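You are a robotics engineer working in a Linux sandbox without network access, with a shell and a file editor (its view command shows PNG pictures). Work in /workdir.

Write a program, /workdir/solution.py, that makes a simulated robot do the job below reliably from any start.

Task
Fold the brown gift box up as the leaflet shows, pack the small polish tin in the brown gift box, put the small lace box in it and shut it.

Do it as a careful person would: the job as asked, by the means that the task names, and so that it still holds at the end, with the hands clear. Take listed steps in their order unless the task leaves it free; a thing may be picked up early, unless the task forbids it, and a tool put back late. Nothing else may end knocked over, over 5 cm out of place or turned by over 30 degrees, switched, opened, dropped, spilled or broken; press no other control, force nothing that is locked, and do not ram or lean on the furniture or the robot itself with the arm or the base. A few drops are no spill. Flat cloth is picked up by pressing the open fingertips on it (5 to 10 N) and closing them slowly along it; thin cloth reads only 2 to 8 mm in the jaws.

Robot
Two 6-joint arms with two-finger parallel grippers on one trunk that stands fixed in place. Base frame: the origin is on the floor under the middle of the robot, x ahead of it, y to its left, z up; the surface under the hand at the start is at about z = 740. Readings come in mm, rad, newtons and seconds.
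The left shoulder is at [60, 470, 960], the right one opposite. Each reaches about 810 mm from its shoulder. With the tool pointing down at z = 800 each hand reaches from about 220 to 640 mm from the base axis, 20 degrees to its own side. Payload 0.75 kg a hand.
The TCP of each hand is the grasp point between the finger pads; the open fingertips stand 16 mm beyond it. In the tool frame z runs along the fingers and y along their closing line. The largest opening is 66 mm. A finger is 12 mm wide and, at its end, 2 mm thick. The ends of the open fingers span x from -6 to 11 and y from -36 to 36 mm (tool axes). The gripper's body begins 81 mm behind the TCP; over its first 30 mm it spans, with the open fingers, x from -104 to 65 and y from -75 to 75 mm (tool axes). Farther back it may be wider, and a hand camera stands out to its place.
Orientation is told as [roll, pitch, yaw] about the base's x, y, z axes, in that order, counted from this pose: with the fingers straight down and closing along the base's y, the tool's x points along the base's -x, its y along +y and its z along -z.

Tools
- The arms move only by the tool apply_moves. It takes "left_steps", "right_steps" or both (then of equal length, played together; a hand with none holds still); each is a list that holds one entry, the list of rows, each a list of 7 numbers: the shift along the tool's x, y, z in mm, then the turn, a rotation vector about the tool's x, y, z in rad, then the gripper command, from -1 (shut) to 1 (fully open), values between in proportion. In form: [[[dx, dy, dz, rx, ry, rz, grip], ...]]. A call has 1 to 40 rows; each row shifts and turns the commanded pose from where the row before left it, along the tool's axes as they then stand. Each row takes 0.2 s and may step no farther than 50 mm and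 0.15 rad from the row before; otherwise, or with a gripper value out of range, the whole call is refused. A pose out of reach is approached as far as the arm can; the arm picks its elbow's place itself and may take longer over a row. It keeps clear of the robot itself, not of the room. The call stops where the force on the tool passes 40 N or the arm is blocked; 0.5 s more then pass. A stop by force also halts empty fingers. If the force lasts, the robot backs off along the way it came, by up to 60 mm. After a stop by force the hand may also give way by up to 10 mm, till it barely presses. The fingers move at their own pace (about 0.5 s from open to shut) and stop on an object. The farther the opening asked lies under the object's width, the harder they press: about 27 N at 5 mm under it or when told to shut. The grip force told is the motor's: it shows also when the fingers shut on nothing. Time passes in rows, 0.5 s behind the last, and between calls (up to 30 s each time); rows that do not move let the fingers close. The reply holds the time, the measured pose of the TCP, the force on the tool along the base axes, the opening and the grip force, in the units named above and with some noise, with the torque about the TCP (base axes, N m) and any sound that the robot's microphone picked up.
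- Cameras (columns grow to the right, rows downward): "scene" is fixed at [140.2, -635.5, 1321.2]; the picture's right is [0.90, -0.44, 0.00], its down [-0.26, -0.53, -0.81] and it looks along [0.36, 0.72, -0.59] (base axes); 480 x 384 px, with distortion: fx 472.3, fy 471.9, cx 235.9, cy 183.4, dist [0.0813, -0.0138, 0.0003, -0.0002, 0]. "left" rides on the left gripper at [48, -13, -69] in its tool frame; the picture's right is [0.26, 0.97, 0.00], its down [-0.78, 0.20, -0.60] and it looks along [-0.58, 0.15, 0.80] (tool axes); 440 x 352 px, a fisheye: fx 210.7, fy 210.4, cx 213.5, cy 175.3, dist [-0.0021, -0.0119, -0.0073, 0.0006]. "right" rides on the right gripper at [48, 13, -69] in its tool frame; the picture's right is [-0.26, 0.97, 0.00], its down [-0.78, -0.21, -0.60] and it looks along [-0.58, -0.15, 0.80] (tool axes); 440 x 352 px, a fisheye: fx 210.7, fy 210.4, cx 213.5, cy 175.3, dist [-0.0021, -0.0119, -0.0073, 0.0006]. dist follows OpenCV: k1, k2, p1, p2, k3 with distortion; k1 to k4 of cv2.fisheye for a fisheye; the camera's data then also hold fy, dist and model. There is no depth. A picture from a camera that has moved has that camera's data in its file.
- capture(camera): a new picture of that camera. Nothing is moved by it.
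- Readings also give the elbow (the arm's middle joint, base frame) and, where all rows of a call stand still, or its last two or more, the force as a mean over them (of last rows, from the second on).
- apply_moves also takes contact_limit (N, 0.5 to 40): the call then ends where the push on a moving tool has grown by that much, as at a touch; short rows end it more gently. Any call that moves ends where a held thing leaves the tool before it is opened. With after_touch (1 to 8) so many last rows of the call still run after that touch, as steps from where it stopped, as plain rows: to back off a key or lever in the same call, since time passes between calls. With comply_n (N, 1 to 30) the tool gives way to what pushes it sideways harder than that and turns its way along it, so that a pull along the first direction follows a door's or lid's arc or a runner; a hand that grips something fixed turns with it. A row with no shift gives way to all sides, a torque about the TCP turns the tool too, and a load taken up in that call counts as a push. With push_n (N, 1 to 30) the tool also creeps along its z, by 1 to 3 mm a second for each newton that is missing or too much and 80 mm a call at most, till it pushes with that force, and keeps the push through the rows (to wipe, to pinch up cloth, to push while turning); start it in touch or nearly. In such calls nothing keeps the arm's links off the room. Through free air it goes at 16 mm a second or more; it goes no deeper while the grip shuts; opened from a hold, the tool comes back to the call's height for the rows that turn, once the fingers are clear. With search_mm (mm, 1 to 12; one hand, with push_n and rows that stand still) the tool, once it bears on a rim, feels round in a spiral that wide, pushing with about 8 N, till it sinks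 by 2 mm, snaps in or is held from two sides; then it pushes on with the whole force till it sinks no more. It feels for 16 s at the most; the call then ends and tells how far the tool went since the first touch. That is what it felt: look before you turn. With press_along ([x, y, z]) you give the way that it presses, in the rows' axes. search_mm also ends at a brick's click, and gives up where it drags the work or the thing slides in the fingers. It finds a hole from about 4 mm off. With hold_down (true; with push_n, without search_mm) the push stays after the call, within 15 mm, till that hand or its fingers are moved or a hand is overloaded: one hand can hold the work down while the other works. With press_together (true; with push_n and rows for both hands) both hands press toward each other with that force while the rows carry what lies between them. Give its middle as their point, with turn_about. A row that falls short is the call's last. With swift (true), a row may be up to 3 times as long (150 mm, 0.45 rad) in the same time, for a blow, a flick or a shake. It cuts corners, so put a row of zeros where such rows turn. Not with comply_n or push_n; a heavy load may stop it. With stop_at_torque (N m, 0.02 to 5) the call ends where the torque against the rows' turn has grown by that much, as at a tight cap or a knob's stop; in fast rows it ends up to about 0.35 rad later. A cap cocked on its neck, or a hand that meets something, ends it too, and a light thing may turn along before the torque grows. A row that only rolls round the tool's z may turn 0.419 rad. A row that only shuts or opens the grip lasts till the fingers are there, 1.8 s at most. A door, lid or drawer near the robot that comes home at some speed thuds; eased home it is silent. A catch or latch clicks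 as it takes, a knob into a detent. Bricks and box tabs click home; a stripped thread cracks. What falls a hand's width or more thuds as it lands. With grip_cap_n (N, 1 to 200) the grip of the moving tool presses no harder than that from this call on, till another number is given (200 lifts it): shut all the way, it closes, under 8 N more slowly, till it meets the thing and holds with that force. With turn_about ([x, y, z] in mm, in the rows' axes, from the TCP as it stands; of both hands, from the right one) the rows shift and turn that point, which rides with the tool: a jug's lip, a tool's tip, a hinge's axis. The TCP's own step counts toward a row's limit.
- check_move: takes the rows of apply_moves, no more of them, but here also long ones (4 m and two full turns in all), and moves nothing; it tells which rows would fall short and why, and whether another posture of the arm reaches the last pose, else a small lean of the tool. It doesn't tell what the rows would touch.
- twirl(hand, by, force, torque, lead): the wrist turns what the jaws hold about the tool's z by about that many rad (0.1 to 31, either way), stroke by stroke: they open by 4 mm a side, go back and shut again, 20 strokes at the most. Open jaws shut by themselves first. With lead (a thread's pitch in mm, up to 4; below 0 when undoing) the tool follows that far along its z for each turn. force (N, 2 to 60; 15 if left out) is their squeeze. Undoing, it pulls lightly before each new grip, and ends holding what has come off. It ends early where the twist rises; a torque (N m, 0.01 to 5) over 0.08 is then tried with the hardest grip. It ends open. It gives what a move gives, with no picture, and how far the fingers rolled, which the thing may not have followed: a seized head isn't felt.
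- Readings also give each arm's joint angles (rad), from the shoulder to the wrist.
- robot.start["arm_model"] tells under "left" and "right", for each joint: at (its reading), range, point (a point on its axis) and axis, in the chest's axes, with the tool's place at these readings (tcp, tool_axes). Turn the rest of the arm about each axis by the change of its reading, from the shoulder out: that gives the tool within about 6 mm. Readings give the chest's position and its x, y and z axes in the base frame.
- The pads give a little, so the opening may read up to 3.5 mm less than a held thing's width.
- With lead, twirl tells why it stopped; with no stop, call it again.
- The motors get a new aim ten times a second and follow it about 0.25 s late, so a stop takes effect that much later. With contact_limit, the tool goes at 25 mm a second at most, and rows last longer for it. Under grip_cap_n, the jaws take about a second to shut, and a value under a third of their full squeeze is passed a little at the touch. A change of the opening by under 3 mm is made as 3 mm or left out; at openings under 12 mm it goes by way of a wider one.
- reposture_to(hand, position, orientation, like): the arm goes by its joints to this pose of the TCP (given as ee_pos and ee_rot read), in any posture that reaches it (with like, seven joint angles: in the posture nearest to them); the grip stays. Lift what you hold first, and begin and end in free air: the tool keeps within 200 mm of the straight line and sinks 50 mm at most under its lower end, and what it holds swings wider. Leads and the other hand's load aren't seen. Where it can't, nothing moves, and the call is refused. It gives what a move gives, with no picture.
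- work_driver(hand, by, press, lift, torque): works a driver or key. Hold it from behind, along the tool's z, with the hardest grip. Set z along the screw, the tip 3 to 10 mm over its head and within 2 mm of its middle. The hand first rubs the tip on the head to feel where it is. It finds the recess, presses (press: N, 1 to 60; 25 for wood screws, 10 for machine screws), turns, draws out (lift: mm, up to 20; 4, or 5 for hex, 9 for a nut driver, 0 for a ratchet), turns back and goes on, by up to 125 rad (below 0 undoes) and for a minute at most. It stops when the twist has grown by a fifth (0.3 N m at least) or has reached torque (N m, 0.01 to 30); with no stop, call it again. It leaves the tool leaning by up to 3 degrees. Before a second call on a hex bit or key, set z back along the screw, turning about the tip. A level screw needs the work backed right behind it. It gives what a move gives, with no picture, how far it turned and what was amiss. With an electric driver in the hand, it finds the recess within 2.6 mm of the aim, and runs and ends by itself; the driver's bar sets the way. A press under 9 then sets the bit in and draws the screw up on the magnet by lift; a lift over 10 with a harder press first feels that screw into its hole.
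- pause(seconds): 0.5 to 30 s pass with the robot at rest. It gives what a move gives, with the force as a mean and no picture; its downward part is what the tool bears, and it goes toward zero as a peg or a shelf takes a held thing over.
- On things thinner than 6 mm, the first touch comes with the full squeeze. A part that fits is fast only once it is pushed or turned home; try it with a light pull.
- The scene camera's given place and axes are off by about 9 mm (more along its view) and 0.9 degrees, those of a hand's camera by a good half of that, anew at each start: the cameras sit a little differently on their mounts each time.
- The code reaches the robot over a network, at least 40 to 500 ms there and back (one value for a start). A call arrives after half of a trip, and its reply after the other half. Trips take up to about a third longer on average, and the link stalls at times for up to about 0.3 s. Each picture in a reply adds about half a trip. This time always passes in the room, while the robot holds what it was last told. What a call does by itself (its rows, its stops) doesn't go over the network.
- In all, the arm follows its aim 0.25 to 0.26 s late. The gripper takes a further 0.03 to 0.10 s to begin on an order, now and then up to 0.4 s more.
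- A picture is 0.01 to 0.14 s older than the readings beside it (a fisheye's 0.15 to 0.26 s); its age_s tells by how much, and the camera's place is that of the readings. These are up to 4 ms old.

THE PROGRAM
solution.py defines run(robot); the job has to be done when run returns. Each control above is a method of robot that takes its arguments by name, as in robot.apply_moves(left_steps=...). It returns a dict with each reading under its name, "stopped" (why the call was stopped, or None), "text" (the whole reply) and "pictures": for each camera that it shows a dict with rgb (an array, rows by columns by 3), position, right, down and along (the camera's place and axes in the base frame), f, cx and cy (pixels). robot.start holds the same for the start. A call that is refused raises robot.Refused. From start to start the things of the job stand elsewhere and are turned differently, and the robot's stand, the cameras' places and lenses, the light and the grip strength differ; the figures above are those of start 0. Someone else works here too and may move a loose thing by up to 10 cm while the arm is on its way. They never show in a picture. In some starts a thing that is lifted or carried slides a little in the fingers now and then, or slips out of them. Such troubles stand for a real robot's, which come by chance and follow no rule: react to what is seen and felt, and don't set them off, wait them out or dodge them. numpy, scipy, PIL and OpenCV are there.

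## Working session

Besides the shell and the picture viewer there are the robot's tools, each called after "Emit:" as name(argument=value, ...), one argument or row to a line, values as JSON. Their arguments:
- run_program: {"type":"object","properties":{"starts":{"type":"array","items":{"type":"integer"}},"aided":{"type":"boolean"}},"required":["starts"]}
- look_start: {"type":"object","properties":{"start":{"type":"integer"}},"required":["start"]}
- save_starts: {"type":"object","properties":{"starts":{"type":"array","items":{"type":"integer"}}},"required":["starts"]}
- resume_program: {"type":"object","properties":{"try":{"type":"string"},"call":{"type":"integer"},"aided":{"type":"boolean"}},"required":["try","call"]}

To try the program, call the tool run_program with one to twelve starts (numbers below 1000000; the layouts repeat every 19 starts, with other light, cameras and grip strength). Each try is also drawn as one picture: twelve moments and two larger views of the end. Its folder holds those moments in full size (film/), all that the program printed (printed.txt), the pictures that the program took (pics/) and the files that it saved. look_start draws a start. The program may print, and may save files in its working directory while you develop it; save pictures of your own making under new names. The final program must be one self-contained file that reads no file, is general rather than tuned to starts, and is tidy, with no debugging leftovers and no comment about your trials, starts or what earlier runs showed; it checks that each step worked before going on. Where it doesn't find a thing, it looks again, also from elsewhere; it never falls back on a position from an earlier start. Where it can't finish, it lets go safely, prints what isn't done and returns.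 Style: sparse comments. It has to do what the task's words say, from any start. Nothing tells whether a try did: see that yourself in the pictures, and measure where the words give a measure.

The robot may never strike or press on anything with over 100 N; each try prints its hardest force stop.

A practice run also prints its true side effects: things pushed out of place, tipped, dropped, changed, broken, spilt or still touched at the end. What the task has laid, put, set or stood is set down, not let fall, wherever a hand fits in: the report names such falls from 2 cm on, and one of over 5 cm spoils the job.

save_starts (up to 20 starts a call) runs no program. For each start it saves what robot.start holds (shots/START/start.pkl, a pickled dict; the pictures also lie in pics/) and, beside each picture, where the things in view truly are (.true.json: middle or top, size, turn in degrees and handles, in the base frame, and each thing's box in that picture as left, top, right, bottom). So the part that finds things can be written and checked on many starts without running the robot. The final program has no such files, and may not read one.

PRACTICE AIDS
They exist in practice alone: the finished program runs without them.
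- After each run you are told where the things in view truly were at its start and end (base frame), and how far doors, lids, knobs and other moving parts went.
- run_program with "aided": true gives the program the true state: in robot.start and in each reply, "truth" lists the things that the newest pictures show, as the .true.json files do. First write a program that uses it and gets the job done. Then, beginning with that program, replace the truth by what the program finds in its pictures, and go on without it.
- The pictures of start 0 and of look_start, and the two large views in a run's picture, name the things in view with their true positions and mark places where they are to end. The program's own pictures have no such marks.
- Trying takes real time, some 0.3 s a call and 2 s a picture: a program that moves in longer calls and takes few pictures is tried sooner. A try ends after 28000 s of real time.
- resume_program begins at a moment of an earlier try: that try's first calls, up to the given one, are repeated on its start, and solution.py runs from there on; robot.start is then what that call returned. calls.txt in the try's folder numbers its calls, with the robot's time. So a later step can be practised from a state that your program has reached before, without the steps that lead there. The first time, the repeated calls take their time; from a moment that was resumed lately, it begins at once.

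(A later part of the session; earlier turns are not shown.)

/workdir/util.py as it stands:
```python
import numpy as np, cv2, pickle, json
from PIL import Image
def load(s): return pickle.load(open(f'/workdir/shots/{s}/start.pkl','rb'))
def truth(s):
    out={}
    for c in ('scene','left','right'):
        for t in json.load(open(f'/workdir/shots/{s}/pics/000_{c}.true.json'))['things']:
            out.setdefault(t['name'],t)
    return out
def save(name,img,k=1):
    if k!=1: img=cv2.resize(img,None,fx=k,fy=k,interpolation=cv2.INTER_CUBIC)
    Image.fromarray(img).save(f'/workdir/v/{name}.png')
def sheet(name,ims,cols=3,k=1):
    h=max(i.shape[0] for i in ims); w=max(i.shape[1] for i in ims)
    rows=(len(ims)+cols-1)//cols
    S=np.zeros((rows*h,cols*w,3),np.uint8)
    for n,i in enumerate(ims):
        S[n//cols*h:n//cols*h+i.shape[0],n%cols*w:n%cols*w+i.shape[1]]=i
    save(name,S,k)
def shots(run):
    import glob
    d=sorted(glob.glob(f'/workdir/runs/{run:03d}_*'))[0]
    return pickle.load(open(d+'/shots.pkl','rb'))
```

```bash
cd /workdir; cat src/a_geom.py src/b_arm.py
```

```text
"""Folds the gift box, packs the tin and the lace box, and shuts it. Lengths in mm, forces in N."""
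import itertools

import cv2
import numpy as np
from scipy.ndimage import map_coordinates
from scipy.optimize import least_squares
from scipy.spatial.transform import Rotation

rad, deg, norm = np.radians, np.degrees, np.linalg.norm
HANDS = ('left', 'right')
OTHER = {'left': 'right', 'right': 'left'}
UP = np.array([0., 0, 1])
DOWN = np.diag([-1., 1, -1])
TABLE = 740.


class Trouble(Exception):
    """A step can't be done as things stand."""


class Blocked(Trouble):
    """No pose or way was found; nothing has moved."""


def turn(axis, angle):
    angle = np.asarray(angle, float)
    i, j = (axis + 1) % 3, (axis + 2) % 3
    R = np.zeros(angle.shape + (3, 3))
    R[..., axis, axis] = 1
    R[..., i, i] = R[..., j, j] = np.cos(angle)
    R[..., j, i] = np.sin(angle)
    R[..., i, j] = -np.sin(angle)
    return R


def from_vec(v):
    return cv2.Rodrigues(np.array(v, float))[0]


def to_vec(R):
    return Rotation.from_matrix(R).as_rotvec()


def unit(v):
    return np.asarray(v, float) / norm(v)


def wrap(a):
    return (a + np.pi) % (2 * np.pi) - np.pi


def grid(*axes):
    return np.array(list(itertools.product(*axes)), float)


def aim(azimuth, tilt, lean=0., spin=0.):
    """Tool axes for fingers tilted toward an azimuth and leaning across it, in degrees."""
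    return turn(2, rad(azimuth)) @ turn(1, -rad(tilt)) @ turn(0, rad(lean)) @ DOWN @ turn(2, rad(spin))


def block(low, high, R=np.eye(3), origin=(0, 0, 0)):
    low, high = np.array(low, float), np.array(high, float)
    return R, R @ (low + high) / 2 + origin, (high - low) / 2


def distance_to(blocks, points):
    d = np.full(points.shape[:-1], 999.)
    for R, middle, half in blocks:
        e = np.abs((points - middle) @ R) - half
        d = np.minimum(d, norm(np.maximum(e, 0), axis=-1) + np.minimum(e.max(-1), 0))
    return d


# The blank as it lies flat: front wall toward -y, lid toward +y.
CARD = 2.8
LID_CREASE = 114.4


def mirrored(half):
    return half + [(-x, y) for x, y in half[::-1]]


def make_panels():
    """name: (parent, a point of the crease, outward azimuth, outline)"""
    panels = {
        'base': (None, (0, 0), 90, mirrored([(86.6, -66.6), (86.6, 66.6)])),
        'front wall': ('base', (0, -66.6), -90, mirrored([(85, -66.6), (85, -114.7)])),
        'wall top': ('front wall', (0, -114.7), -90, mirrored([(83, -114.7), (83, -121.3)])),
        'inner wall': ('wall top', (0, -121.3), -90, mirrored([(82.5, -121.3), (80, -167.5)])),
        'back wall': ('base', (0, 66.6), 90, mirrored([(85, 66.6), (85, LID_CREASE)])),
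        'lid': ('back wall', (0, LID_CREASE), 90, mirrored([(82.1, LID_CREASE), (82.1, 237.3)])),
        'lid flap': ('lid', (0, 237.3), 90, mirrored([(77, 237.3), (66, 277)]))}
    for name, s in (('right', 1), ('left', -1)):
        def flip(points):
            return [(s * x, y) for x, y in points]
        side = name + ' side'
        panels[side] = ('base', (s * 86.6, 0), 90 - 90 * s, flip([(86.6, -63), (134.3, -63), (134.3, 63), (86.6, 63)]))
        panels[name + ' front ear'] = (side, (s * 111, -63), -90, flip(
            [(89.5, -63), (89.5, -123), (123, -123), (132.5, -105), (132.5, -63)]))
        panels[name + ' back ear'] = (side, (s * 111, 63), 90, flip(
            [(89.5, 63), (89.5, 118), (122, 118), (132.5, 99.5), (132.5, 63)]))
        panels[name + ' lid wing'] = ('lid', (s * 82.1, 189), 90 - 90 * s, flip(
            [(82.1, 119), (88, 121), (100, 129), (111, 142), (121.5, 164), (121.5, 215), (82.1, 229.5)]))
    return {k: (parent, np.array([*at, 0.]), turn(2, rad(out - 90)), np.c_[np.array(line, float), np.zeros(len(line))])
            for k, (parent, at, out, line) in panels.items()}


PANELS = make_panels()
CREASES = [k for k in PANELS if k != 'base']


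def length_of(name):
    _, at, axes, line = PANELS[name]
    return ((line - at) @ axes[:, 1]).max()


class Box:
    """Place on the table, rock about the lid's crease, and the creases' angles in degrees."""

    def __init__(self, x, y, yaw):
        self.v = dict(x=x, y=y, yaw=yaw, z=0., rock=0., roll=0., **{k: 0. for k in CREASES})

    def __getitem__(self, key):
        return self.v[key]

    def but(self, changes):
        box = Box(0, 0, 0)
        box.v = {**self.v, **changes}
        return box

    def axes(self):
        return turn(2, rad(self['yaw']))

    def at(self, point):
        """A point given in the frame of the blank lying flat, z from the table."""
        return np.asarray(point, float) @ self.axes().T + [self['x'], self['y'], TABLE]

    def frames(self):
        R = self.axes() @ turn(0, -rad(self['rock'])) @ turn(1, rad(self['roll']))
        frames = {'base': (R, self.at([0, LID_CREASE, CARD / 2 + self['z']]) - R[:, 1] * LID_CREASE)}
        for name in CREASES:
            parent, at, axes, _ = PANELS[name]
            Rp, tp = frames[parent]
            R = Rp @ axes @ turn(0, rad(self[name])) @ axes.T
            frames[name] = R, tp + Rp @ at - R @ at
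        return frames

    def on(self, name, point):
        R, t = self.frames()[name]
        return np.asarray(point, float) @ R.T + t

    def blocks(self, without=()):
        return [block(PANELS[k][3].min(0) - UP * CARD / 2, PANELS[k][3].max(0) + UP * CARD / 2, R, t)
                for k, (R, t) in self.frames().items() if k not in without]


TIP = np.array([3., 0, 16])
WIDE = 66.
UPPER, FORE, HAND = np.array([60., 0, 300]), 300., 200.
FLANGE = turn(1, -np.pi / 2) @ DOWN
STIFFNESS = np.array([130, 275, 230, 30, 37, 15.])
PLATFORM = block((-300, -700, 600), (183, 700, 843))

# Balls that cover a hand: x, y, z, radius, share of the half opening in y, and slack where it has to come close.
BALLS = np.array(
    [(x, s * y, z, r, s, slack) for s in (1, -1) for x, y, z, r, slack in (
        (3, 2, 10, 4, 22), (-2, 5, -1, 6, 12), (8, 5, -1, 6, 12), (-6, 8.5, -15, 8, 6), (10, 8.5, -15, 8, 6),
        (-10, 14, -35, 11, 0), (13, 14, -35, 11, 0), (-17, 17, -56, 12, 0), (19, 17, -56, 12, 0))]
    + [(0, y, -84, 20, 0, 0) for y in (-57, -28, 0, 28, 57)]
    + [(48, 13, -76, 16, 0, 0), (48, -13, -76, 16, 0, 0), (28, 0, -100, 20, 0, 0), (-78, 0, -100, 31, 0, 0),
       (-45, 0, -108, 22, 0, 0), (0, 0, -122, 38, 0, 0), (0, 0, -165, 32, 0, 0), (0, 0, -200, 36, 0, 0)], float)
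FOREARM = np.array([.2, .4, .6])
RADII = np.r_[BALLS[:, 3], 32 + 0 * FOREARM]
SLACK = np.r_[BALLS[:, 5], 0 * FOREARM]


class Arm:
    """One arm's kinematics, and commands that make up for its soft, sticking joints."""

    def __init__(self, start, hand):
        self.hand = hand
        model = start['arm_model'][hand]
        self.shoulder = np.array(model['point'][1]) + [0, 0, round(start['chest position'][2], -1)]
        self.limits = np.delete(np.array(model['range']), 2, 0)
        self.offset = np.zeros(6)
        self.lag = np.array([[-2.5, 5.5, 0, -3, -3, -2], [2.5, 47.5, 11, 2, 5, 2]]) / 1000
        self.sense = np.zeros(6, int)
        self.read(start)
        self.width = WIDE
        self.settle()

    def read(self, reply):
        R = Rotation.from_euler('xyz', reply[self.hand + '_ee_rot']).as_matrix() @ DOWN
        self.q = self.solve(reply[self.hand + '_ee_pos'] + R @ TIP, R)[0]
        self.opening = reply[self.hand + '_opening']

    def settle(self):
        """The command is the measured pose again, as after a stop."""
        self.wanted, self.sent, self.force = self.q.copy(), self.pose(self.q), np.zeros(3)

    def links(self, q):
        waist = turn(2, -q[0])
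        elbow = self.shoulder + waist @ turn(1, q[1]) @ UPPER
        fore = waist @ turn(1, q[1] + q[2] - np.pi / 2)
        wrist = elbow + FORE * fore[:, 0]
        rolled = fore @ turn(0, -q[3])
        R = rolled @ turn(1, q[4]) @ turn(0, -q[5]) @ FLANGE
        axes = np.array([-UP, waist[:, 1], waist[:, 1], -fore[:, 0], rolled[:, 1], -R[:, 2]])
        return wrist + R @ (TIP + HAND * UP), R, axes, np.array([self.shoulder] * 2 + [elbow] + [wrist] * 3)

    def pose(self, q):
        return self.links(q)[:2]

    def tip(self):
        return self.pose(self.q + self.offset)

    def goal(self):
        return self.pose(self.wanted + self.offset)

    def solve(self, p, R):
        """Joint angles for the middle of the fingertips, the reach to spare, the elbow and the wrist."""
        wrist = p - R @ (TIP + HAND * UP)
        d = wrist - self.shoulder
        r, z, upper = np.hypot(d[..., 0], d[..., 1]), d[..., 2], norm(UPPER)
        span = np.hypot(r, z)
        a = np.arctan2(r, z) - np.arccos(np.clip((upper ** 2 + span ** 2 - FORE ** 2) / (2 * upper * span), -1, 1))
        b = np.arctan2(r - upper * np.sin(a), z - upper * np.cos(a))
        heading = np.arctan2(d[..., 1], d[..., 0])
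        M = np.swapaxes(turn(2, heading) @ turn(1, b - np.pi / 2), -1, -2) @ R @ FLANGE.T
        lift = a - np.arctan2(UPPER[0], UPPER[2])
        q = np.stack([-heading, lift, b - lift, -np.arctan2(M[..., 1, 0], -M[..., 2, 0]),
                      np.arccos(np.clip(M[..., 0, 0], -1, 1)), -np.arctan2(M[..., 0, 1], M[..., 0, 2])], -1)
        room = np.minimum(q - self.offset - self.limits[:, 0], self.limits[:, 1] - q + self.offset).min(-1)
        spare = np.minimum(np.minimum(600 - span, (room - .03) * 300), (q[..., 4] - .3) * 300)
        elbow = self.shoulder + upper * np.stack([np.sin(a) * np.cos(heading), np.sin(a) * np.sin(heading), np.cos(a)], -1)
        return q, spare, elbow, wrist

    def balls(self, p, R, width):
        local = BALLS[:, :3] - TIP + np.asarray(width, float)[..., None, None] / 2 * BALLS[:, 4:5] * [0, 1, 0]
        _, _, elbow, wrist = self.solve(p, R)
        fore = wrist[..., None, :] + (elbow - wrist)[..., None, :] * FOREARM[:, None]
        return np.concatenate([p[..., None, :] + local @ np.swapaxes(R, -1, -2), fore], -2)

    def trailing(self, q):
        p, R, axes, at = self.links(q)
        masses = ((.8, (at[1] + at[2]) / 2), (.9, (at[2] + at[3]) / 2), (.9, p - 146 * R[:, 2]))
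        load = sum(m * axes[1] @ np.cross(c - at[1], -9.81e-3 * UP) for m, c in masses)
        lag = self.lag[self.sense, np.arange(6)]
        lag[1] += (load - 8.7) * (.0015, .0043)[self.sense[1]]
        return lag

    def row(self, q, width, force):
        p, _, axes, at = self.links(q + self.offset)
        give = np.cross(axes, p - at) / 1000 / STIFFNESS[:, None]
        step = q - self.wanted + .3 * give @ (force - self.force)
        self.sense = np.where(abs(step) > 2e-4, step < 0, self.sense).astype(int)
        self.wanted, self.width, self.force = q, width, force
        command = np.clip(q - self.trailing(q) + give @ force, self.limits[:, 0] + .004, self.limits[:, 1] - .004)
        (p0, R0), (p1, R1) = self.sent, self.pose(command)
        shift, spin = R0.T @ (p1 - R1 @ TIP - p0) + TIP, to_vec(R0.T @ R1)
        share = min(1, 48 / (norm(shift) + 1e-9), .145 / (norm(spin) + 1e-9))
        R1 = R0 @ from_vec(spin * share)
        self.sent = p0 + R0 @ (shift * share - TIP) + R1 @ TIP, R1
        return [*map(float, shift * share), *map(float, spin * share), float(np.clip(2 * width / WIDE - 1, -1, 1))]

    def learn(self):
        error = self.wanted - self.q
        short = (error < 0) == self.sense
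        self.lag[self.sense, np.arange(6)] -= np.clip(error, -.02, .02) * np.where(short, .8, .7)
        return np.where(short | (abs(error) < .0015), self.wanted, self.q)
```

```bash
cd /workdir; cat src/c_move.py src/d_see.py vt.py
```

```text
def to(p=None, R=None, width=None, force=None):
    """A waypoint of the fingertips' middle; what is left out stays as it is."""
    return p, R, width, force


def hover(p, R):
    return p + 50 * UP - 50 * R[..., 2]


def clearance(centres, blocks, balls=None, slack=SLACK):
    low = [middle[2] + abs(R[2]) @ half < TABLE + 9 for R, middle, half in blocks]
    d = np.minimum(distance_to(itertools.compress(blocks, low), centres), centres[..., 2] - TABLE) + slack
    d = np.minimum(d, distance_to([b for b, flat in zip(blocks, low) if not flat], centres))
    if balls is not None:
        points = balls.reshape(-1, 3).astype(np.float32)
        radii = np.resize(RADII, len(points)).astype(np.float32)
        flat = centres.reshape(-1, 3).astype(np.float32)
        near = [np.sqrt(np.maximum((c * c).sum(1)[:, None] - 2 * c @ points.T + (points * points).sum(1), 0)) - radii
                for c in np.array_split(flat, 1 + len(flat) // 4000)]
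        d = np.minimum(d, np.concatenate([n.min(1) for n in near]).reshape(d.shape) - 4)
    return (d - RADII).min(-1)


class Mover:
    def __init__(self, robot):
        self.robot = robot
        self.arm = {h: Arm(robot.start, h) for h in HANDS}
        self.fixtures = [PLATFORM]

    def heard(self, reply):
        for arm in self.arm.values():
            arm.read(reply)
        return reply

    def send(self, ways, **options):
        """Plays each hand's list of joint angles, opening and push."""
        for first in range(0, max(map(len, ways.values())), 40):
            steps = {h + '_steps': [[self.arm[h].row(*d) for d in way[first:first + 40]]] for h, way in ways.items()}
            reply = self.heard(self.robot.apply_moves(**steps, **options))
            if reply['stopped'] or 'out of reach' in reply['text']:
                for h in HANDS if reply['stopped'] else ways:
                    self.arm[h].settle()
                raise Trouble('move cut short: ' + str(reply['stopped'] or 'out of reach'))
        return reply

    def grip(self, hand, width, rows=3, **options):
        return self.move({hand: to(width=width)}, 40, rest=rows - 1, **options)

    def move(self, paths, step=20., rest=0, exact=False, **options):
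        """Straight lines through each hand's waypoints; step is the length of a row."""
        paths = {h: w if isinstance(w, list) else [w] for h, w in paths.items()}
        now = {h: (*self.arm[h].goal(), self.arm[h].width, self.arm[h].force) for h in paths}
        dense = {h: [] for h in paths}
        for i in range(max(map(len, paths.values()))):
            then = {h: [a if b is None else np.array(b, float) for a, b in zip(now[h], w[min(i, len(w) - 1)])]
                    for h, w in paths.items()}
            n = int(np.ceil(max(max(norm(then[h][0] - now[h][0]) / step, norm(then[h][3] - now[h][3]) / 4, 1e-3,
                                    norm(to_vec(now[h][1].T @ then[h][1])) / min(.1, step / 100),
                                    abs(then[h][2] - now[h][2]) / (2 * step)) for h in paths)))
            for h in paths:
                (p0, R0, w0, f0), (p1, R1, w1, f1) = now[h], then[h]
                spin = to_vec(R0.T @ R1)
                for t in np.arange(1, n + 1) / n:
                    q, spare = self.arm[h].solve(p0 + (p1 - p0) * t, R0 @ from_vec(spin * t))[:2]
                    if spare < -8:
                        raise Trouble(f'out of the {h} arm\'s reach')
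                    dense[h].append((q - self.arm[h].offset, w0 + (w1 - w0) * t, f0 + (f1 - f0) * t))
            now = then
        reply = self.send({h: way + way[-1:] * rest for h, way in dense.items()}, **options)
        if exact:
            self.trim(paths)
        return reply

    def trim(self, hands):
        """In free air: takes out what the tips are off."""
        for _ in range(2):
            rows = {}
            for h in hands:
                arm = self.arm[h]
                if norm(arm.tip()[0] - arm.goal()[0]) > 1.2:
                    q, arm.wanted = arm.wanted, arm.learn()
                    rows[h] = [(q, arm.width, arm.force)]
            if rows:
                self.send(rows)

    def pause(self, seconds):
        self.heard(self.robot.pause(seconds=seconds))

    def balls_of(self, hand):
        arm = self.arm[hand]
        return arm.balls(*arm.goal(), arm.width)

    def choose(self, hand, ways, Rs, width, liking, blocks, balls=None):
        """Of the ways (each with its tool axes), the one with most reach and room to spare."""
        arm = self.arm[hand]
        Rs = Rs[:, None] if Rs.ndim == 3 else Rs
        width = np.broadcast_to(width, ways.shape[:2])
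        spare = arm.solve(ways, Rs)[1].min(1)
        cost = liking + 3 * np.exp(-np.maximum(spare, 0) / 12)
        order = [i for i in np.argsort(cost) if spare[i] > 0]
        best, least = None, np.inf
        for first in range(0, len(order), 100):
            some = np.array(order[first:first + 100])
            if cost[some[0]] >= least:
                break
            room = clearance(arm.balls(ways[some], Rs[some], width[some]), blocks + self.fixtures, balls).min(1)
            total = np.where(room > 0, cost[some] + 4 * np.exp(-np.maximum(room, 0) / 7), np.inf)
            if total.min() < least:
                best, least = some[total.argmin()], total.min()
        if best is None:
            raise Blocked(f'no clear pose for the {hand} hand')
        return best, least

    def travel(self, hand, p, R, width, blocks):
        """By the joints from one pose in free air to another, over the top if need be."""
        arm = self.arm[hand]
        ends = [arm.goal(), (p, R)]
        other, best = self.balls_of(OTHER[hand]), None
        for lift, back in ((0, 0), (40, 0), (80, 20), (40, 80), (140, 50), (100, 150), (200, 150), (40, 220)):
            between = [(a + lift * UP + back * unit((arm.shoulder - a) * [1, 1, 0]), A) for a, A in ends]
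            solved = [arm.solve(*pose) for pose in [ends[0], *between, ends[1]]]
            if min(s[1] for s in solved[1:]) < -8:
                continue
            way = []
            for (a, *_), (b, *_) in zip(solved, solved[1:]):
                n = int(np.ceil(max(abs(b - a)[:3].max() / .06, abs(b - a)[3:].sum() / .13)))
                way += [a + (b - a) * (i + 1) / n for i in range(n)]
            way = way or [solved[-1][0]]
            poses = [np.array(x) for x in zip(*map(arm.pose, way))]
            room = clearance(arm.balls(*poses, max(width, arm.width)), blocks + self.fixtures, other, 0).min()
            if best is None or room > best[0] + 3:
                best = room, way
            if room > 12:
                break
        if best is None or best[0] < -6:
            raise Blocked(f'no clear way for the {hand} hand')
        self.send({hand: [(q - arm.offset, width, np.zeros(3)) for q in best[1]]})

    def anchor(self, hand):
        """Ties the command to a known pose again; the hand is in free air."""
        arm = self.arm[hand]
        p, R = arm.pose(arm.wanted - arm.trailing(arm.wanted))
        angles = Rotation.from_matrix(R @ DOWN).as_euler('xyz')
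        self.heard(self.robot.reposture_to(hand=hand, position=list(map(float, p - R @ TIP)),
                                           orientation=list(map(float, angles))))
        arm.sent = p, R


def edge_samples(step=5.):
    """Points along each panel's outline: panel, place, direction, and the crease they lie on, if any."""
    rows = []
    for k, (name, (_, at, axes, line)) in enumerate(PANELS.items()):
        for a, b in zip(line, np.roll(line, -1, 0)):
            length = norm(b - a)
            if length < 9:
                continue
            along = (b - a) / length
            out = np.cross(along, UP) * np.sign(np.cross(along, UP) @ (a - line.mean(0)))
            hinges = [i for i, (child, (parent, at, axes, _)) in enumerate(PANELS.items()) if parent and name in (child, parent)
                      and max(abs((a - at) @ axes[:, 1]), abs((b - at) @ axes[:, 1])) < .5]
            for t in np.linspace(3, length - 3, max(2, int(length / step))):
                rows.append((k, a + along * t, along, out, hinges[0] if hinges else 0))
    return [np.array(column) for column in zip(*rows)]


OWNER, SPOT, ALONG, OUTWARD, HINGE = edge_samples()
FACES = [(line[:, :2], np.cross(np.roll(line, -1, 0) - line, UP)[:, :2]) for *_, line in PANELS.values()]
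FACES = [(n, (n * a).sum(1)) for a, n in ((a, n / norm(n, axis=1)[:, None] * np.sign((n * (a - a.mean(0))).sum(1))[:, None]) for a, n in FACES)]


def stacked(box):
    return [np.array(column) for column in zip(*box.frames().values())]


def seen_edges(box, eye):
    """The panels' edges that show from this place: panel, point and direction in the flat blank's frame."""
    Rs, ts = stacked(box)
    eyes = np.einsum('kji,kj->ki', Rs, eye - ts)
    side = np.sign(eyes[OWNER, 2])
    bend = np.tan(rad(np.clip([0] + [box[k] for k in CREASES], -100, 100)) / 2)[HINGE]
    face = SPOT + CARD / 2 * side[:, None] * (UP - OUTWARD * bend[:, None])
    sight = eyes[OWNER] - SPOT
    sight /= norm(sight, axis=1)[:, None]
    cut = (HINGE == 0) & ((sight * OUTWARD).sum(1) > .45)
    keep = (HINGE == 0) | (abs(bend) > .25)
    index = np.r_[np.flatnonzero(keep), np.flatnonzero(cut)]
    spots = np.r_[face[keep], (SPOT - CARD / 2 * side[:, None] * UP)[cut]]
    world = np.einsum('nij,nj->ni', Rs[OWNER[index]], spots) + ts[OWNER[index]]
    shows = world[:, 2] > TABLE + 1
    for k, (normals, limits) in enumerate(FACES):
        local = (world - ts[k]) @ Rs[k]
        ray = eyes[k] - local
        share = (np.sign(eyes[k, 2]) * CARD * .3 - local[:, 2]) / np.where(abs(ray[:, 2]) < 1e-6, 1e-6, ray[:, 2])
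        hit = (local + share[:, None] * ray)[:, :2]
        shows &= ~((share > 0) & (share < 1) & (hit @ normals.T < limits + .3).all(1) & (OWNER[index] != k))
    return OWNER[index][shows], spots[shows], ALONG[index][shows]


class View:
    """A picture and where it was taken from."""

    def __init__(self, picture, R=None, p=None):
        self.picture, self.rgb = picture, np.asarray(picture['rgb'])
        u, _, vt = np.linalg.svd(np.column_stack([picture[k] for k in ('right', 'down', 'along')]))
        self.R, self.p = (u @ vt, np.array(picture['position'], float)) if R is None else (R, p)

    def project(self, points):
        c, d = self.picture, self.picture['dist']
        x, y, z = np.moveaxis((points - self.p) @ self.R, -1, 0)
        r = np.hypot(x, y) + 1e-9
        if c['model'] == 'fisheye':
            t = np.minimum(np.arctan2(r, z), 1.5)
            scale = t * (1 + t * t * (d[0] + t * t * (d[1] + t * t * (d[2] + t * t * d[3])))) / r
        else:
            t = np.minimum(r / np.maximum(z, 1e-3), 1.4)
            scale = t * (1 + t * t * (d[0] + t * t * (d[1] + t * t * d[4]))) / r
        return np.stack([c['cx'] + c['f'] * x * scale, c['cy'] + c['fy'] * y * scale], -1)


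class Seer(Mover):
    def note(self, *words):
        pass
"""vision test helpers on recorded shots of start 0"""
import os; os.environ['DRY']='1'
from dev import *
from util import load,save,sheet,shots
st=load(0); OFF={'left':rad([.7,0,.4,-2,-1.3,3]),'right':rad([-.1,.3,-.4,.1,0,-.2])}; CAM={'left':[-7.8,3.7,2.7],'right':[-4.6,2.1,.7]}
ARM={h:Arm(st,h) for h in HANDS}; MOUNT={}
for h in HANDS:
    v=View(st['pictures'][h]); p,R=ARM[h].pose(ARM[h].q); MOUNT[h]=R.T@v.R,R.T@(v.p-p)
def view0(s):
    h=s['cam']; v=View(s['pic']); Rm,pm=MOUNT[h]; R=v.R@Rm.T; q=ARM[h].solve(v.p-R@pm,R)[0]; p,R=ARM[h].pose(q+OFF[h])
    return View(s['pic'],R@Rm,p+R@(pm+CAM[h]))
def pairs(run):
    S=[s for s in shots(run) if s['cam']!='scene']; out=[]
    for a,b in zip(S,S[1:]):
        if b['n']==a['n']+1 and a['cam']!=b['cam']:
            prior=Box(0,0,0).but(a['prior']); out.append(([a,b],prior,from_truth(a['truth']+b['truth'],prior)))
    return out
def draw(v,box,k=2,col=(0,255,0),im=None):
    im=cv2.resize(v.rgb,None,fx=k,fy=k,interpolation=cv2.INTER_CUBIC) if im is None else im
    o,s,_=seen_edges(box,v.p); Rs,ts=stacked(box)
    for u in (v.project(np.einsum('nij,nj->ni',Rs[o],s)+ts[o])+.5)*k-.5: cv2.circle(im,(int(round(u[0])),int(round(u[1]))),1,col,-1)
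    return im
```

```bash
cd /workdir; cat src/e_fold.py
```

```text
PRESS = 12.
STANCES = grid(range(-180, 180, 20), (5, 15, 25, 35, 45), range(-180, 180, 45))


def family(name):
    """A panel with all that hang on it."""
    return [name] + [k for child in CREASES if PANELS[child][0] == name for k in family(child)]


def standoff(Rs, outward, normal, up):
    """How far a pad's tip stays from a face that the finger's last millimetres touch; outward is from its mate."""
    corners = np.array([(x, y, -u) for u in (0, up) for x in (-5 - .35 * u, 5 + .3 * u) for y in (.09 * u, 2 + .43 * u)])
    n = np.einsum('...ji,...j->...i', Rs, normal)
    n[..., 1] *= np.sign(np.einsum('...j,...j', Rs[..., 1], outward))
    return CARD / 2 - (n @ corners.T).min(-1)


class Folder(Seer):
    def crease_frame(self, name):
        """Axes along the crease, outward and up, and its middle on the table."""
        _, at, axes, _ = PANELS[name]
        return self.box.axes() @ axes, self.box.at(at)

    def home(self, *hands):
        """The hands go to where their cameras see the box; one that is hemmed in waits for the other."""
        centre, queue = self.box.at([0, 30, 0]), list(hands)
        for turns, hand in enumerate(queue):
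            away = unit((self.arm[hand].shoulder - centre) * [1, 1, 0])
            R = aim(deg(np.arctan2(-away[1], -away[0])), 0)
            try:
                self.travel(hand, centre + away * 190 + 190 * UP, R, WIDE, self.box.blocks())
            except Blocked:
                if turns or len(hands) < 2:
                    raise
                queue.append(hand)

    def rise(self, *hands):
        paths = {}
        for hand in hands:
            p, R = self.arm[hand].goal()
            paths[hand] = [to(force=np.zeros(3)), to(p + 50 * UP), to(hover(p, R))]
        self.move(paths, 12)

    def plan_press(self, hand, spots, blocks, balls):
        """Where and how the shut fingers can press one of the spots."""
        Rs = aim(STANCES[:, 0], STANCES[:, 1], 0, STANCES[:, 2])
        liking = np.tile(STANCES[:, 1] / 60, len(spots)) + np.repeat(np.arange(len(spots)) * .05, len(Rs))
        low = 5 * abs(Rs[:, 2, 0]) + 2 * abs(Rs[:, 2, 1])
        p = (np.array(spots)[:, None] + low[:, None] * UP).reshape(-1, 3)
        Rs = np.tile(Rs, (len(spots), 1, 1))
        i, cost = self.choose(hand, np.stack([p, p + 50 * UP, hover(p, Rs)], 1), Rs, 0., liking, blocks, balls)
        return p[i], Rs[i], cost

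    def press(self, hand, p, R, force=PRESS, slow=14, exact=False):
        self.travel(hand, hover(p, R), R, 0., self.box.blocks())
        self.move({hand: [to(p + 50 * UP), to(p + slow * UP)]}, 15, exact=exact)
        self.move({hand: [to(p), to(force=-force * UP)]}, 5, rest=1)

    def scoops(self, name, tilts, places):
        """Tool axes with one pad facing the crease, and that finger's tip from the tips' middle at full width."""
        axes, _ = self.crease_frame(name)
        c = grid((0,), tilts, range(-48, 49, 8), (-90, 90), places)
        Rs = axes @ aim(c[:, 0] - 90, c[:, 1], c[:, 2], c[:, 3])
        finger = Rs[:, :, 1] * np.sign(Rs[:, :, 1] @ axes[:, 1])[:, None]
        return c, Rs, finger

    @staticmethod
    def under(length, angle, tilt):
        """Where the tip is, outward and up from the crease, with the panel on it at this angle."""
        t, ramp = rad(angle), rad(85 - tilt)
        slope = np.maximum(t, ramp)
        depth = np.interp(angle, (40, 100), (20, 11))
        out = length * np.cos(t) - depth * np.cos(slope) + CARD / 2 * np.sin(t)
        return out, np.maximum(2, length * np.sin(t) - depth * np.sin(slope) + CARD / 2 * (1 - np.cos(t)))

    def plan_crease(self, name, hand, top, raised, places, spots, length=None):
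        """The folding hand's tool axes and path, and the holding hand's pose."""
        length = length or length_of(name)
        axes, origin = self.crease_frame(name)
        parent, at, local, _ = PANELS[name]
        flat = self.flat_under(name)
        c, Rs, finger = self.scoops(name, (30, 36, 42, 48), places)
        drop = 5 * abs(Rs[:, 2, 0])

        def middle(out, up, width=WIDE):
            return origin + np.stack([c[:, 4], out + 0 * drop, up + drop], -1) @ axes.T - finger * width / 2

        edge = raised.on(name, at + np.c_[c[:, 4], c[:, 4] * 0 + length, c[:, 4] * 0] @ local.T)
        edge = (edge - origin) @ axes
        gap = -finger[:, 2] * WIDE
        entry = np.maximum(edge[:, 2] - np.minimum(gap * .6, 20), 2)
        inward = (edge[:, 2] - entry - 3) * np.tan(rad(c[:, 1] + 5))
        outside = middle(edge[:, 1] + 14, entry)
        way = [hover(outside, Rs), outside + 50 * UP, outside, middle(edge[:, 1] - inward, entry)]
        angles = np.linspace(25, top, int(top / 10))
        widths = np.interp(angles, (70, 130), (WIDE, 24))
        arc = np.stack([middle(*self.under(length, t, c[:, 1]), w) for t, w in zip(angles, widths)], 1)
        liking = ((c[:, 1] - 44) / 9) ** 2 + abs(c[:, 2]) / 60 + np.maximum(0, 22 - edge[:, 2]) / 6
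        liking += np.where(gap < 19, 9, 0)
        blocks = flat.blocks(family(name)) + raised.blocks(family(name) + ['base', parent])
        ways = np.concatenate([np.stack(way, 1), arc[:, ::-3]], 1)
        i, cost = self.choose(hand, ways, Rs, np.r_[[WIDE] * 4, widths[::-3]], liking, blocks)
        swept = self.arm[hand].balls(arc[i, ::-2], Rs[i], widths[::-2])
        blocks = flat.blocks([parent]) + [b for t in (60, 100, 140, top) if t <= top
                                          for b in flat.but({name: t}).blocks(set(PANELS) - set(family(name)))]
        hold = self.plan_press(OTHER[hand], self.box.at([(*s, CARD) for s in spots]), blocks, swept)
        return dict(R=Rs[i], way=[w[i] for w in way], arc=list(zip(arc[i], widths, angles)), hold=hold[:2], cost=cost + hold[2],
                    choice=c[i])

    def flat_under(self, name):
        """The box as it stands while the panel's parent is pressed to the table."""
        if PANELS[name][0] == 'lid':
            return self.box.but({'rock': max(self.box['lid'] - 6, 0), 'lid': max(self.box['lid'] - 6, 0)})
        return self.box.but({'rock': 0})

    def crease(self, name, hand, top, dwell, places, spots, length=None):
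        """Gets a finger under the panel and folds it over while the other hand holds its parent down."""
        other, rest = OTHER[hand], self.box
        rocking = PANELS[name][0] == 'base' and self.box[name] < 18
        raised = self.flat_under('lid flap') if rocking else self.box
        plan = self.plan_crease(name, hand, top, raised, places, spots, length)
        if rocking:
            balls = self.arm[hand].balls(np.array(plan['way']), plan['R'], WIDE)
            lid = self.box.at([(x, y, CARD) for y in (165, 145, 190) for x in (0, 35, -35, 65, -65)])
            p, R, _ = self.plan_press(other, lid, raised.blocks(['lid']), balls)
            self.press(other, p, R, 4, 40)
            self.box = raised
            self.look(hand)
            rest = self.box.but({'rock': 0, 'lid': rest['lid']})
            plan = self.plan_crease(name, hand, top, self.box, places, spots, length)
        self.note(name, plan['choice'], round(plan['cost'], 1), self.box.axes().T @ (plan['hold'][0] - self.box.at([0, 0, 0])))
        way, R = plan['way'], plan['R']
        self.travel(hand, way[0], R, WIDE, self.box.blocks())
        self.move({hand: [to(way[1]), to(way[2])]}, 12, exact=True)
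        self.move({hand: to(way[3])}, 6)
        if rocking:
            self.rise(other)
        self.box = rest
        self.press(other, *plan['hold'], slow=35)
        self.box = self.flat_under(name)
        axes, _ = self.crease_frame(name)
        ahead = [(p, w, rad(t)) for p, w, t in plan['arc'] if t > self.box[name] - 10]
        for k in range(0, len(ahead), 3):
            self.move({hand: [to(p, None, w, np.interp(t, (2, 2.6), (2, 5)) * axes @ [0, -np.sin(t), np.cos(t)])
                              for p, w, t in ahead[k:k + 3]]}, 7)
        self.note('top')
        if dwell:
            self.pause(dwell)
        stays = max(.55 * top - 4, self.box[name])
        back = [to(p, None, w, np.zeros(3)) for p, w, t in plan['arc'] if t > stays - 30][::-1]
        self.move({hand: back + [to(back[-1][0] + 6 * axes[:, 1])]}, 9)
        self.rise(hand)
        self.rise(other)
        self.box = rest.but({name: stays})
        self.home(hand, other)
        self.look()

    def raise_lid(self):
        """Lifts the lid by friction on its edge till its crease keeps an angle."""
        axes, origin = self.crease_frame('lid')
        c, Rs, finger = self.scoops('lid', (12, 18), (0, 25, -25, 45, -45))
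        drop = 5 * abs(Rs[:, 2, 0])
        reach = length_of('lid') + length_of('lid flap')

        def middle(radius, t):
            at = np.stack([c[:, 4], radius * np.cos(t) + 0 * drop, radius * np.sin(t) + drop], -1)
            return origin + at @ axes.T - finger * WIDE / 2

        angles = rad([0, 5, 10, 20, 30, 40, 48, 55])
        outside = middle(reach + 9, 0)
        ways = np.stack([hover(outside, Rs), outside + 15 * UP, outside] + [middle(reach - .5, t) for t in angles]
                        + [middle(reach + 30, angles[-1])], 1)
        liking = abs(c[:, 0]) / 20 + abs(c[:, 2]) / 15 + abs(c[:, 4]) / 100
        i, _ = self.choose('right', ways, Rs, WIDE, liking, [])
        blocks = self.box.but({'lid': 60}).blocks(['back wall', 'base'])
        spots = self.box.at([(x, 88, CARD) for x in (0, 30, -30, 60)])
        p, R, _ = self.plan_press('left', spots, blocks, self.arm['right'].balls(ways[i, 2:], Rs[i], WIDE))
        self.note('lid', c[i])
        self.press('left', p, R, 10)
        self.travel('right', ways[i, 0], Rs[i], WIDE, self.box.blocks())
        self.move({'right': to(ways[i, 1])}, exact=True)
        self.move({'right': to(ways[i, 2])}, 5)
        self.move({'right': to(ways[i, 3], force=-5 * axes[:, 1] - UP)}, 3, rest=1)
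        self.move({'right': [to(p, force=-5 * axes @ [0, np.cos(t), np.sin(t)]) for p, t in zip(ways[i, 4:], angles[1:])]}, 7)
        self.note('top')
        self.move({'right': [to(force=np.zeros(3)), to(ways[i, -1])]}, 10)
        self.rise('left')
        self.box = self.box.but({'lid': 20})
        self.home('right', 'left')
        self.look()

    def handles(self):
        """Where the blank can be gripped: panel, tool axes, liking, the way in and the lift."""
        found = []
        if self.box['lid flap'] < 40:
            c, Rs, _ = self.scoops('lid flap', (36, 44, 52), (0, 25, -25, 45, -45))
            out = self.box.axes()[:, 1]
            p = self.box.on('lid flap', np.c_[c[:, 4], c[:, 4] * 0 + 260, c[:, 4] * 0])
            liking = 1 + abs(c[:, 1] - 46) / 15 + abs(c[:, 2]) / 40 + abs(c[:, 4]) / 100
            found.append(('lid', Rs, liking, [p + 70 * UP + 14 * out, p + 25 * UP + 14 * out, p], 25 * UP - 12 * out))
        for name in ('left side', 'right side', 'front wall'):
            if self.box[name] > 65 and (name != 'front wall' or self.box['inner wall'] > 80):
                axes, origin = self.crease_frame(name)
                c, Rs, _ = self.scoops(name, (0, 10, -10), (0, 22, -22))
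                off = -3.3 if name == 'front wall' else 28 / np.tan(rad(self.box[name]))
                p = origin + np.c_[c[:, 4], c[:, 4] * 0 + off, c[:, 4] * 0 + 28] @ axes.T
                liking = abs(c[:, 1]) / 10 + abs(c[:, 2]) / 40 + abs(c[:, 4]) / 60
                found.append((name, Rs, liking, [p + 70 * UP, p + 32 * UP, p], 3 * UP))
        return found

    def plan_shift(self, hand, goal):
        start, plans = self.box.at([0, 0, 0]), []
        for name, Rs, liking, way, lift in self.handles():
            stages = [(0, p) for p in way] + [(t, way[-1] + lift) for t in (0, .33, .67, 1)] + [(1, p) for p in way[::-1]]
            spins = [turn(2, t * wrap(rad(goal['yaw'] - self.box['yaw']))) for t, _ in stages]
            ways = np.stack([(p - start) @ S.T + start + t * (goal.at([0, 0, 0]) - start) for (t, p), S in zip(stages, spins)], 1)
            Rs = np.stack([S @ Rs for S in spins], 1)
            own = self.box.blocks(family(name) + ['base'] if name == 'lid' else [name, 'wall top', 'inner wall'])
            liking = liking + np.where(clearance(self.arm[hand].balls(way[-1], Rs[:, 0], 36.), own) > 0, 0, 99)
            try:
                i, cost = self.choose(hand, ways, Rs, 36., liking, [])
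            except Trouble:
                continue
            plans.append(dict(way=[to(*w) for w in zip(ways[i], Rs[i], (40, 40, 40, 0, 0, 0, 0, 0, 36, 36))], cost=cost, choice=name))
        if not plans:
            raise Blocked('nowhere to grip the box')
        return min(plans, key=lambda plan: plan['cost'])

    def shift(self, x, y, yaw):
        """Takes a raised panel by its faces and slides the blank to a new place."""
        goal = self.box.but({'x': x, 'y': y, 'yaw': yaw})
        hand, plan = self.cheapest(lambda h: self.plan_shift(h, goal))
        self.note('shift', hand, plan['choice'], round(plan['cost'], 1))
        way = plan['way']
        self.travel(hand, *way[0][:3], self.box.blocks())
        self.move({hand: way[1:3]}, 10)
        self.move({hand: [to(width=0), way[3]]}, 5, rest=3)
        self.move({hand: way[4:8] + [to(width=36)]}, 6, rest=1)
        self.move({hand: way[8:]}, 8)
        self.box = goal
        self.home(hand, OTHER[hand])
        self.look()

    def plan_ear(self, hand, name):
        """The jaws take the ear by its faces and twist it about its crease."""
        side, at = PANELS[name][:2]
        sx, sy = np.sign(at[:2])
        c = grid((0, -10, 10, -18, 18), (0, 180))
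        grips = aim(90 * sy, -c[:, 0], 0, c[:, 1])
        angles = np.linspace(self.box[name], 155, 14)
        axes = self.box.axes() @ turn(1, rad(2 * sx)) @ turn(2, rad(angles) * sx * sy)
        way = self.box.at([sx * 86.6, sy * 63, 0]) + axes @ [0, sy * 35, 31]
        way, Rs = np.tile(np.r_[way[:1] + [90 * UP, 35 * UP], way], (len(c), 1, 1)), axes[np.r_[0, 0, :14]] @ grips[:, None]
        widths = np.r_[30, 30, 30, 0 * angles[1:]]
        smooth = abs(np.diff(self.arm[hand].solve(way, Rs)[0], axis=1)).max((1, 2)) < 1
        i, cost = self.choose(hand, way, Rs, widths, abs(c[:, 0]) / 20 + 99 * ~smooth, self.box.blocks(family(side)))
        swept = self.arm[hand].balls(way[i, ::2], Rs[i, ::2], widths[::2])
        spots = [(sx * x, -sy * y, CARD) for y in (45, 20, 92) for x in (30, 0, -35)]
        blocks = self.box.blocks(['base', 'back wall', 'front wall']) + self.box.but({name: 100}).blocks(set(PANELS) - {name})
        hold = self.plan_press(OTHER[hand], self.box.at(spots), blocks, swept)
        return dict(way=[to(*w) for w in zip(way[i], Rs[i], widths)], angles=angles, hold=hold[:2], cost=cost + hold[2],
                    choice=c[i])

    def cheapest(self, planner, *options):
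        """The hand whose plan costs less, and that plan."""
        plans = []
        for hand, *choice in itertools.product(HANDS, *options):
            try:
                plans.append((hand, planner(hand, *choice)))
            except Blocked as why:
                self.why(hand, why)
        if not plans:
            raise Blocked('neither hand gets there')
        return min(plans, key=lambda item: item[1]['cost'])

    def fold_ear(self, name, dwell=12):
        hand, plan = self.cheapest(self.plan_ear, [name])
        self.note(name, hand, plan['choice'], round(plan['cost'], 1))
        way = plan['way']
        self.press(OTHER[hand], *plan['hold'], force=8)
        self.travel(hand, *way[0][:3], self.box.blocks())
        self.move({hand: way[1:3]}, 10)
        self.grip(hand, 0)
        self.move({hand: way[3:]}, 10)
        self.note('top')
        self.pause(dwell)
        back = [w for w, t in zip(way[2:], plan['angles']) if t > 84][::-1]
        self.move({hand: back + [to(width=24)]}, 10, rest=2)
        self.box = self.box.but({name: 90})
        self.rise(hand)
        self.rise(OTHER[hand])
        self.home(hand, OTHER[hand])
        self.look()

    def plan_roll(self, hand, place):
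        """The inner finger carries the inner wall over and down, till both pinch the double wall."""
        axes = self.box.axes()
        inward = axes[:, 1]
        c = grid((24, 16), range(-48, 49, 8), (-90, 90), (place,))
        bent = self.box['wall top'] + self.box['inner wall']
        stages = [(t, bent) for t in np.arange(self.box['front wall'] - 14, 82, 12)]
        stages += [(np.interp(t, (80, 130), (85, 90)), t) for t in np.linspace(min(bent, 70), 161, 10)]
        ways, Rs, widths = [], [], []
        for wall, over in stages:
            R, t = self.box.but({'front wall': wall, 'wall top': over * .6, 'inner wall': over * .4}).frames()['inner wall']
            tool = axes @ aim(90, (c[:, 0] + 4) * np.interp(over, (100, 160), (1, 0)) - 4, c[:, 1], c[:, 2])
            finger = tool[:, :, 1] * np.sign(tool[:, :, 1] @ inward)[:, None]
            tip = R @ [0, -121.3 - np.interp(over, (110, 160), (36, 38)), 0] + t + c[:, 3:] * axes[:, 0]
            tip -= R[:, 2] * standoff(tool, finger, -R[:, 2], 10)[:, None]
            width = ((tip - self.box.at([0, -68, 0])) @ inward + np.interp(over, (60, 100, 150), (25, 7, 2))) / (finger @ inward)
            widths.append(np.clip(width, 9, WIDE) if over > 60 else np.clip(width, 30, WIDE))
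            ways.append(tip - finger * widths[-1][:, None] / 2)
            Rs.append(tool)
        ways = np.stack([ways[0] + 50 * UP - 30 * inward, ways[0] - 20 * inward] + ways, 1)
        Rs, widths = np.stack(Rs[:1] * 2 + Rs, 1), np.stack(widths[:1] * 2 + widths, 1)
        liking = (24 - c[:, 0]) / 8 + (c[:, 1] / 40) ** 2 + (c[:, 3] == 0)
        blocks = self.box.blocks(family('front wall') + ['left front ear', 'right front ear'])
        i, cost = self.choose(hand, ways, Rs, widths, liking, blocks)
        swept = self.arm[hand].balls(ways[i, ::2], Rs[i, ::2], widths[i, ::2])
        spots = [(x, y, CARD) for y in (10, 25, 40) for x in (0, 25, -25)]
        hold = self.plan_press(OTHER[hand], self.box.at(spots), self.box.blocks(['base']), swept)
        seat = self.plan_seat(OTHER[hand], swept[-1])
        return dict(way=[to(*w) for w in zip(ways[i], Rs[i], widths[i])], hold=hold[:2], cost=cost + hold[2] + seat[2], choice=c[i])

    def plan_seat(self, hand, balls):
        """A press on the wall's top, with the fingertips lying across it."""
        box = self.box.but({'front wall': 90, 'wall top': 70, 'inner wall': 110})
        c = grid((0, 180, 30, 150), (10, 20, 30, 38), (0, 10, -10), (90, -90, 60, -60, 120, -120), (50, -50, 62, -62, 72, -72))
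        Rs = box.axes() @ aim(*c[:, :4].T)
        p = box.at(np.c_[c[:, 4], 0 * c[:, 4] - 61, 53 + 5 * abs(Rs[:, 2, 0])])
        liking = c[:, 1] / 40 + abs(c[:, 2]) / 15 + abs(Rs[:, :, 0] @ box.axes()[:, 0]) * 1.5 + (c[:, 0] % 180 > 0)
        blocks = box.blocks(family('front wall') + ['left front ear', 'right front ear'])
        i, cost = self.choose(hand, np.stack([p, p + 50 * UP, hover(p, Rs)], 1), Rs, 0., liking, blocks, balls)
        return p[i], Rs[i], cost

    def roll(self):
        """Rolls the inner wall over the ears and presses its tabs into the floor."""
        hand, plan = self.cheapest(self.plan_roll, (40, -40, 0))
        other, arm, way = OTHER[hand], self.arm[hand], plan['way']
        self.note('roll', hand, plan['choice'], round(plan['cost'], 1))
        self.press(other, *plan['hold'], force=15)
        self.travel(hand, *way[0][:3], self.box.blocks())
        self.move({hand: way[1]}, 12, exact=True)
        self.move({hand: way[2:-9]}, 6)
        self.move({hand: way[-9:-6]}, 5)
        self.move({hand: [w for w in way[-6:] for _ in range(2)]}, 3)
        self.grip(hand, 0, 5)
        tabnote(self, 'pinched', hand); self.mark('jam')
        p, R = arm.goal()
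        for rocked in (4, 8, 12, 16):
            if arm.opening > 11:
                self.move({hand: to(p, from_vec(self.box.axes()[:, 0] * rad(rocked)) @ R)}, 2, rest=1)
                tabnote(self, rocked, hand)
        self.move({hand: to(p, from_vec(self.box.axes()[:, 0] * rad(4)) @ R)}, 3)
        tabnote(self, 'level', hand); self.mark('pinch')
        if arm.opening > 12:
            raise Trouble('the inner wall sticks')
        self.rise(other)
        p, R = arm.tip()
        inward = R[:, 1] * np.sign(R[:, 1] @ self.box.axes()[:, 1])
        centre = p + inward * 63.3 - self.box.axes()[:, 0] * (self.box.axes()[:, 0] @ (p - self.box.at([0, 0, 0])))
        self.box = self.box.but({'x': centre[0], 'y': centre[1], 'yaw': deg(np.arctan2(-inward[0], inward[1])) % 360,
                                 'front wall': 90, 'wall top': 90, 'inner wall': 90})
        self.note('from pinch', self.box['x'], self.box['y'], self.box['yaw'])
        p, R, _ = self.plan_seat(other, self.balls_of(hand))
        self.press(other, p, R, 12, exact=True)
        self.grip(hand, 0, 5, grip_cap_n=3)
        self.move({other: to(force=-23 * UP)}, 5, rest=3)
        self.grip(hand, 30, 4, grip_cap_n=200)
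        tabnote(self, 'seated', hand)
        self.rise(other)
        self.home(other)
        self.rise(hand)
        self.home(hand)
        self.look()

    def plan_back(self, hand):
        """The shut fingers wedge under the lid and on to the back wall, which they push upright."""
        c = grid((0, 15, -15), (0, 6), range(-32, 33, 8), (0, 90, -90))
        end = self.box.on('lid', [0, LID_CREASE + length_of('lid'), 0])
        end = self.box.axes().T @ (end - self.box.at([0, 0, 0]))
        low = max(end[2] - 27, 6)
        stages = [(end[1] + 25, low + 60, 45, 0), (end[1] + 14, low, 45, 0), (end[1] - 14, low, 45, 0), (end[1] - 22, max(low, 42), 56, 0),
                  (150, 50, 58, 0), (120, 46, 58, 1), (98, 40, 56, 2), (82, 34, 54, 3), (75, 32, 52, 3.5), (68, 32, 50, 4)]
        Rs = np.stack([self.box.axes() @ aim(-90 + c[:, 0], tilt - c[:, 1], c[:, 2], c[:, 3]) for _, _, tilt, _ in stages], 1)
        way = self.box.at([(0, y, z) for y, z, *_ in stages])
        liking = abs(c[:, 0]) / 20 + c[:, 1] / 6 + abs(c[:, 2]) / 40
        i, cost = self.choose(hand, np.tile(way, (len(c), 1, 1)), Rs, 0., liking, [])
        blocks = self.box.blocks(family('back wall') + ['base']) + self.box.but({'back wall': 70, 'lid': 20}).blocks(['base'])
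        spots = self.box.at([(x, y, CARD) for y in (-15, 0) for x in (0, 25, -25)])
        hold = self.plan_press(OTHER[hand], spots, blocks, self.arm[hand].balls(way[-2:], Rs[i, -2:], 0.))
        way = [to(p, R, None, -push * self.box.axes()[:, 1]) for p, R, (*_, push) in zip(way, Rs[i], stages)]
        return dict(way=way, hold=hold[:2], cost=cost + hold[2], choice=c[i])

    def raise_back(self, dwell=15):
        hand, plan = self.cheapest(self.plan_back)
        self.note('back', hand, plan['choice'], round(plan['cost'], 1))
        way = plan['way']
        self.press(OTHER[hand], *plan['hold'], force=18)
        self.travel(hand, *way[0][:2], 0., self.box.blocks())
        self.move({hand: way[1]}, 12, exact=True)
        for w in way[2:]:
            self.move({hand: w}, 6)
        self.pause(dwell)
        self.move({hand: [way[-3], way[-4][:3] + (np.zeros(3),), way[-6]]}, 6)
        self.box = self.box.but({'back wall': 49, 'lid': 22})
        self.rise(OTHER[hand])
        self.home(OTHER[hand], hand)
        self.look()

    def closing(self, slope, flap=None):
        """The box while its lid, at this angle from the table, is being shut."""
        wall = np.interp(slope, (self.box['back wall'] + self.box['lid'], 130), (self.box['back wall'], 90))
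        return self.box.but({'rock': 0, 'back wall': wall, 'lid': slope - wall, 'lid flap': flap or self.box['lid flap']})

    def plan_shut(self, hand):
        """One hand lies astride the lid's crease; the other is a stop, and then tucks the flap in."""
        axes = self.box.axes()
        begin = self.box['back wall'] + self.box['lid'] - 10
        slopes = np.r_[np.linspace(begin, 151, 8), 157, 163, 170, 182]
        c = grid((0,), range(-24, 25, 8), (90, -90))
        ways, Rs, widths = [], [], []
        for slope in slopes:
            box = self.closing(slope)
            upper = box.on('lid', [0, LID_CREASE + 57, -CARD / 2 - 1.5])
            lower = self.closing(max(slope, 153)).on('back wall', [0, 102, -CARD / 2 - 2])
            across = axes.T @ (self.closing(max(slope, 153)).on('lid', [0, LID_CREASE + 57, -CARD / 2 - 1.5]) - lower)
            tool = axes @ aim(-90, np.interp(slope, (80, 153), (22, 0)) + deg(np.arctan2(across[2], -across[1])), c[:, 1], c[:, 2])
            finger = tool[:, :, 1] * np.sign(tool[:, 2:, 1])
            widths.append(norm(across))
            ways.append(upper - finger * widths[-1] / 2 - tool[:, :, 2] * 5 * abs(np.sin(rad(c[:, 1:2]))))
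            Rs.append(tool)
        ways = np.stack([ways[0] + 40 * UP + 50 * axes[:, 1]] + ways, 1)
        Rs, widths = np.stack(Rs[:1] + Rs, 1), widths[:1] + widths
        i, cost = self.choose(hand, ways, Rs, widths, abs(c[:, 1]) / 12, self.box.blocks(family('back wall') + ['base']))
        swept = self.arm[hand].balls(ways[i, -5:], Rs[i, -5:], widths[-5:])

        tucks = [(147, t, 31) for t in np.linspace(self.box['lid flap'] - 25, 118, 5)] + [(154, 118, 29), (161, 116, 22), (168, 105, 13)]
        tuck = [self.closing(slope, flap).on('lid flap', [0, 237.3 + lever, -CARD / 2 - 3.5]) for slope, flap, lever in tucks]
        stop = self.box.at([(0, -110, 100), (0, -86, 24), (0, -74, 24), (0, -100, 40), (0, -115, 130)])
        way = np.r_[stop, tuck, self.box.at([(0, -85, 85)])]
        s = grid((90,), (36, 44, 52), range(-16, 17, 8), (0, 180))
        tools = axes @ aim(*s.T)
        blocks = [b for slope in slopes[4:] for b in self.closing(slope).blocks(set(PANELS) - {'lid'})]
        liking = abs(s[:, 2]) / 10 + abs(s[:, 1] - 48) / 15
        k, more = self.choose(OTHER[hand], np.tile(way, (len(s), 1, 1)), tools, 30., liking, [], swept)
        return dict(way=[to(*w) for w in zip(ways[i], Rs[i], widths)], front=[to(p, tools[k], 30.) for p in way], cost=cost + more,
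                    choice=(c[i], s[k]))

    def shut(self):
        hand, plan = self.cheapest(self.plan_shut)
        self.note('shut', hand, plan['choice'], round(plan['cost'], 1))
        other, way, front = OTHER[hand], plan['way'], plan['front']
        self.travel(other, *front[0][:3], self.box.blocks())
        self.move({other: front[1:3]}, 8)
        self.travel(hand, *way[0][:3], self.box.blocks())
        self.move({hand: way[1]}, 10, exact=True)
        self.move({hand: way[2:6]}, 6)
        self.move({hand: way[6:9]}, 6, rest=1)
        self.mark('half')
        self.move({other: front[3:6]}, 10, exact=True)
        ahead = self.box.axes()[:, 1]
        for w, push in zip(front[6:10], (.5, 2, 3.5, 4)):
            self.move({other: w[:3] + (push * ahead,), hand: to(force=-.7 * push * ahead)}, 4, rest=1)
        self.snap('scene')
        for a, b in zip(way[9:12], front[10:13]):
            self.move({hand: a, other: b}, 4, rest=1)
        self.move({other: front[13][:3] + (np.zeros(3),), hand: to(force=np.zeros(3))}, 6)
        self.move({hand: way[12]}, 4, rest=1)
        self.move({hand: to(force=-4 * UP)}, 4, rest=2)
        self.mark('pressed')
        self.box = self.closing(180, 88)
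        self.rise(hand)
        self.pause(30)
        self.note('30 s on')
        self.home(hand, other)
        self.pause(30)
        self.look()
```

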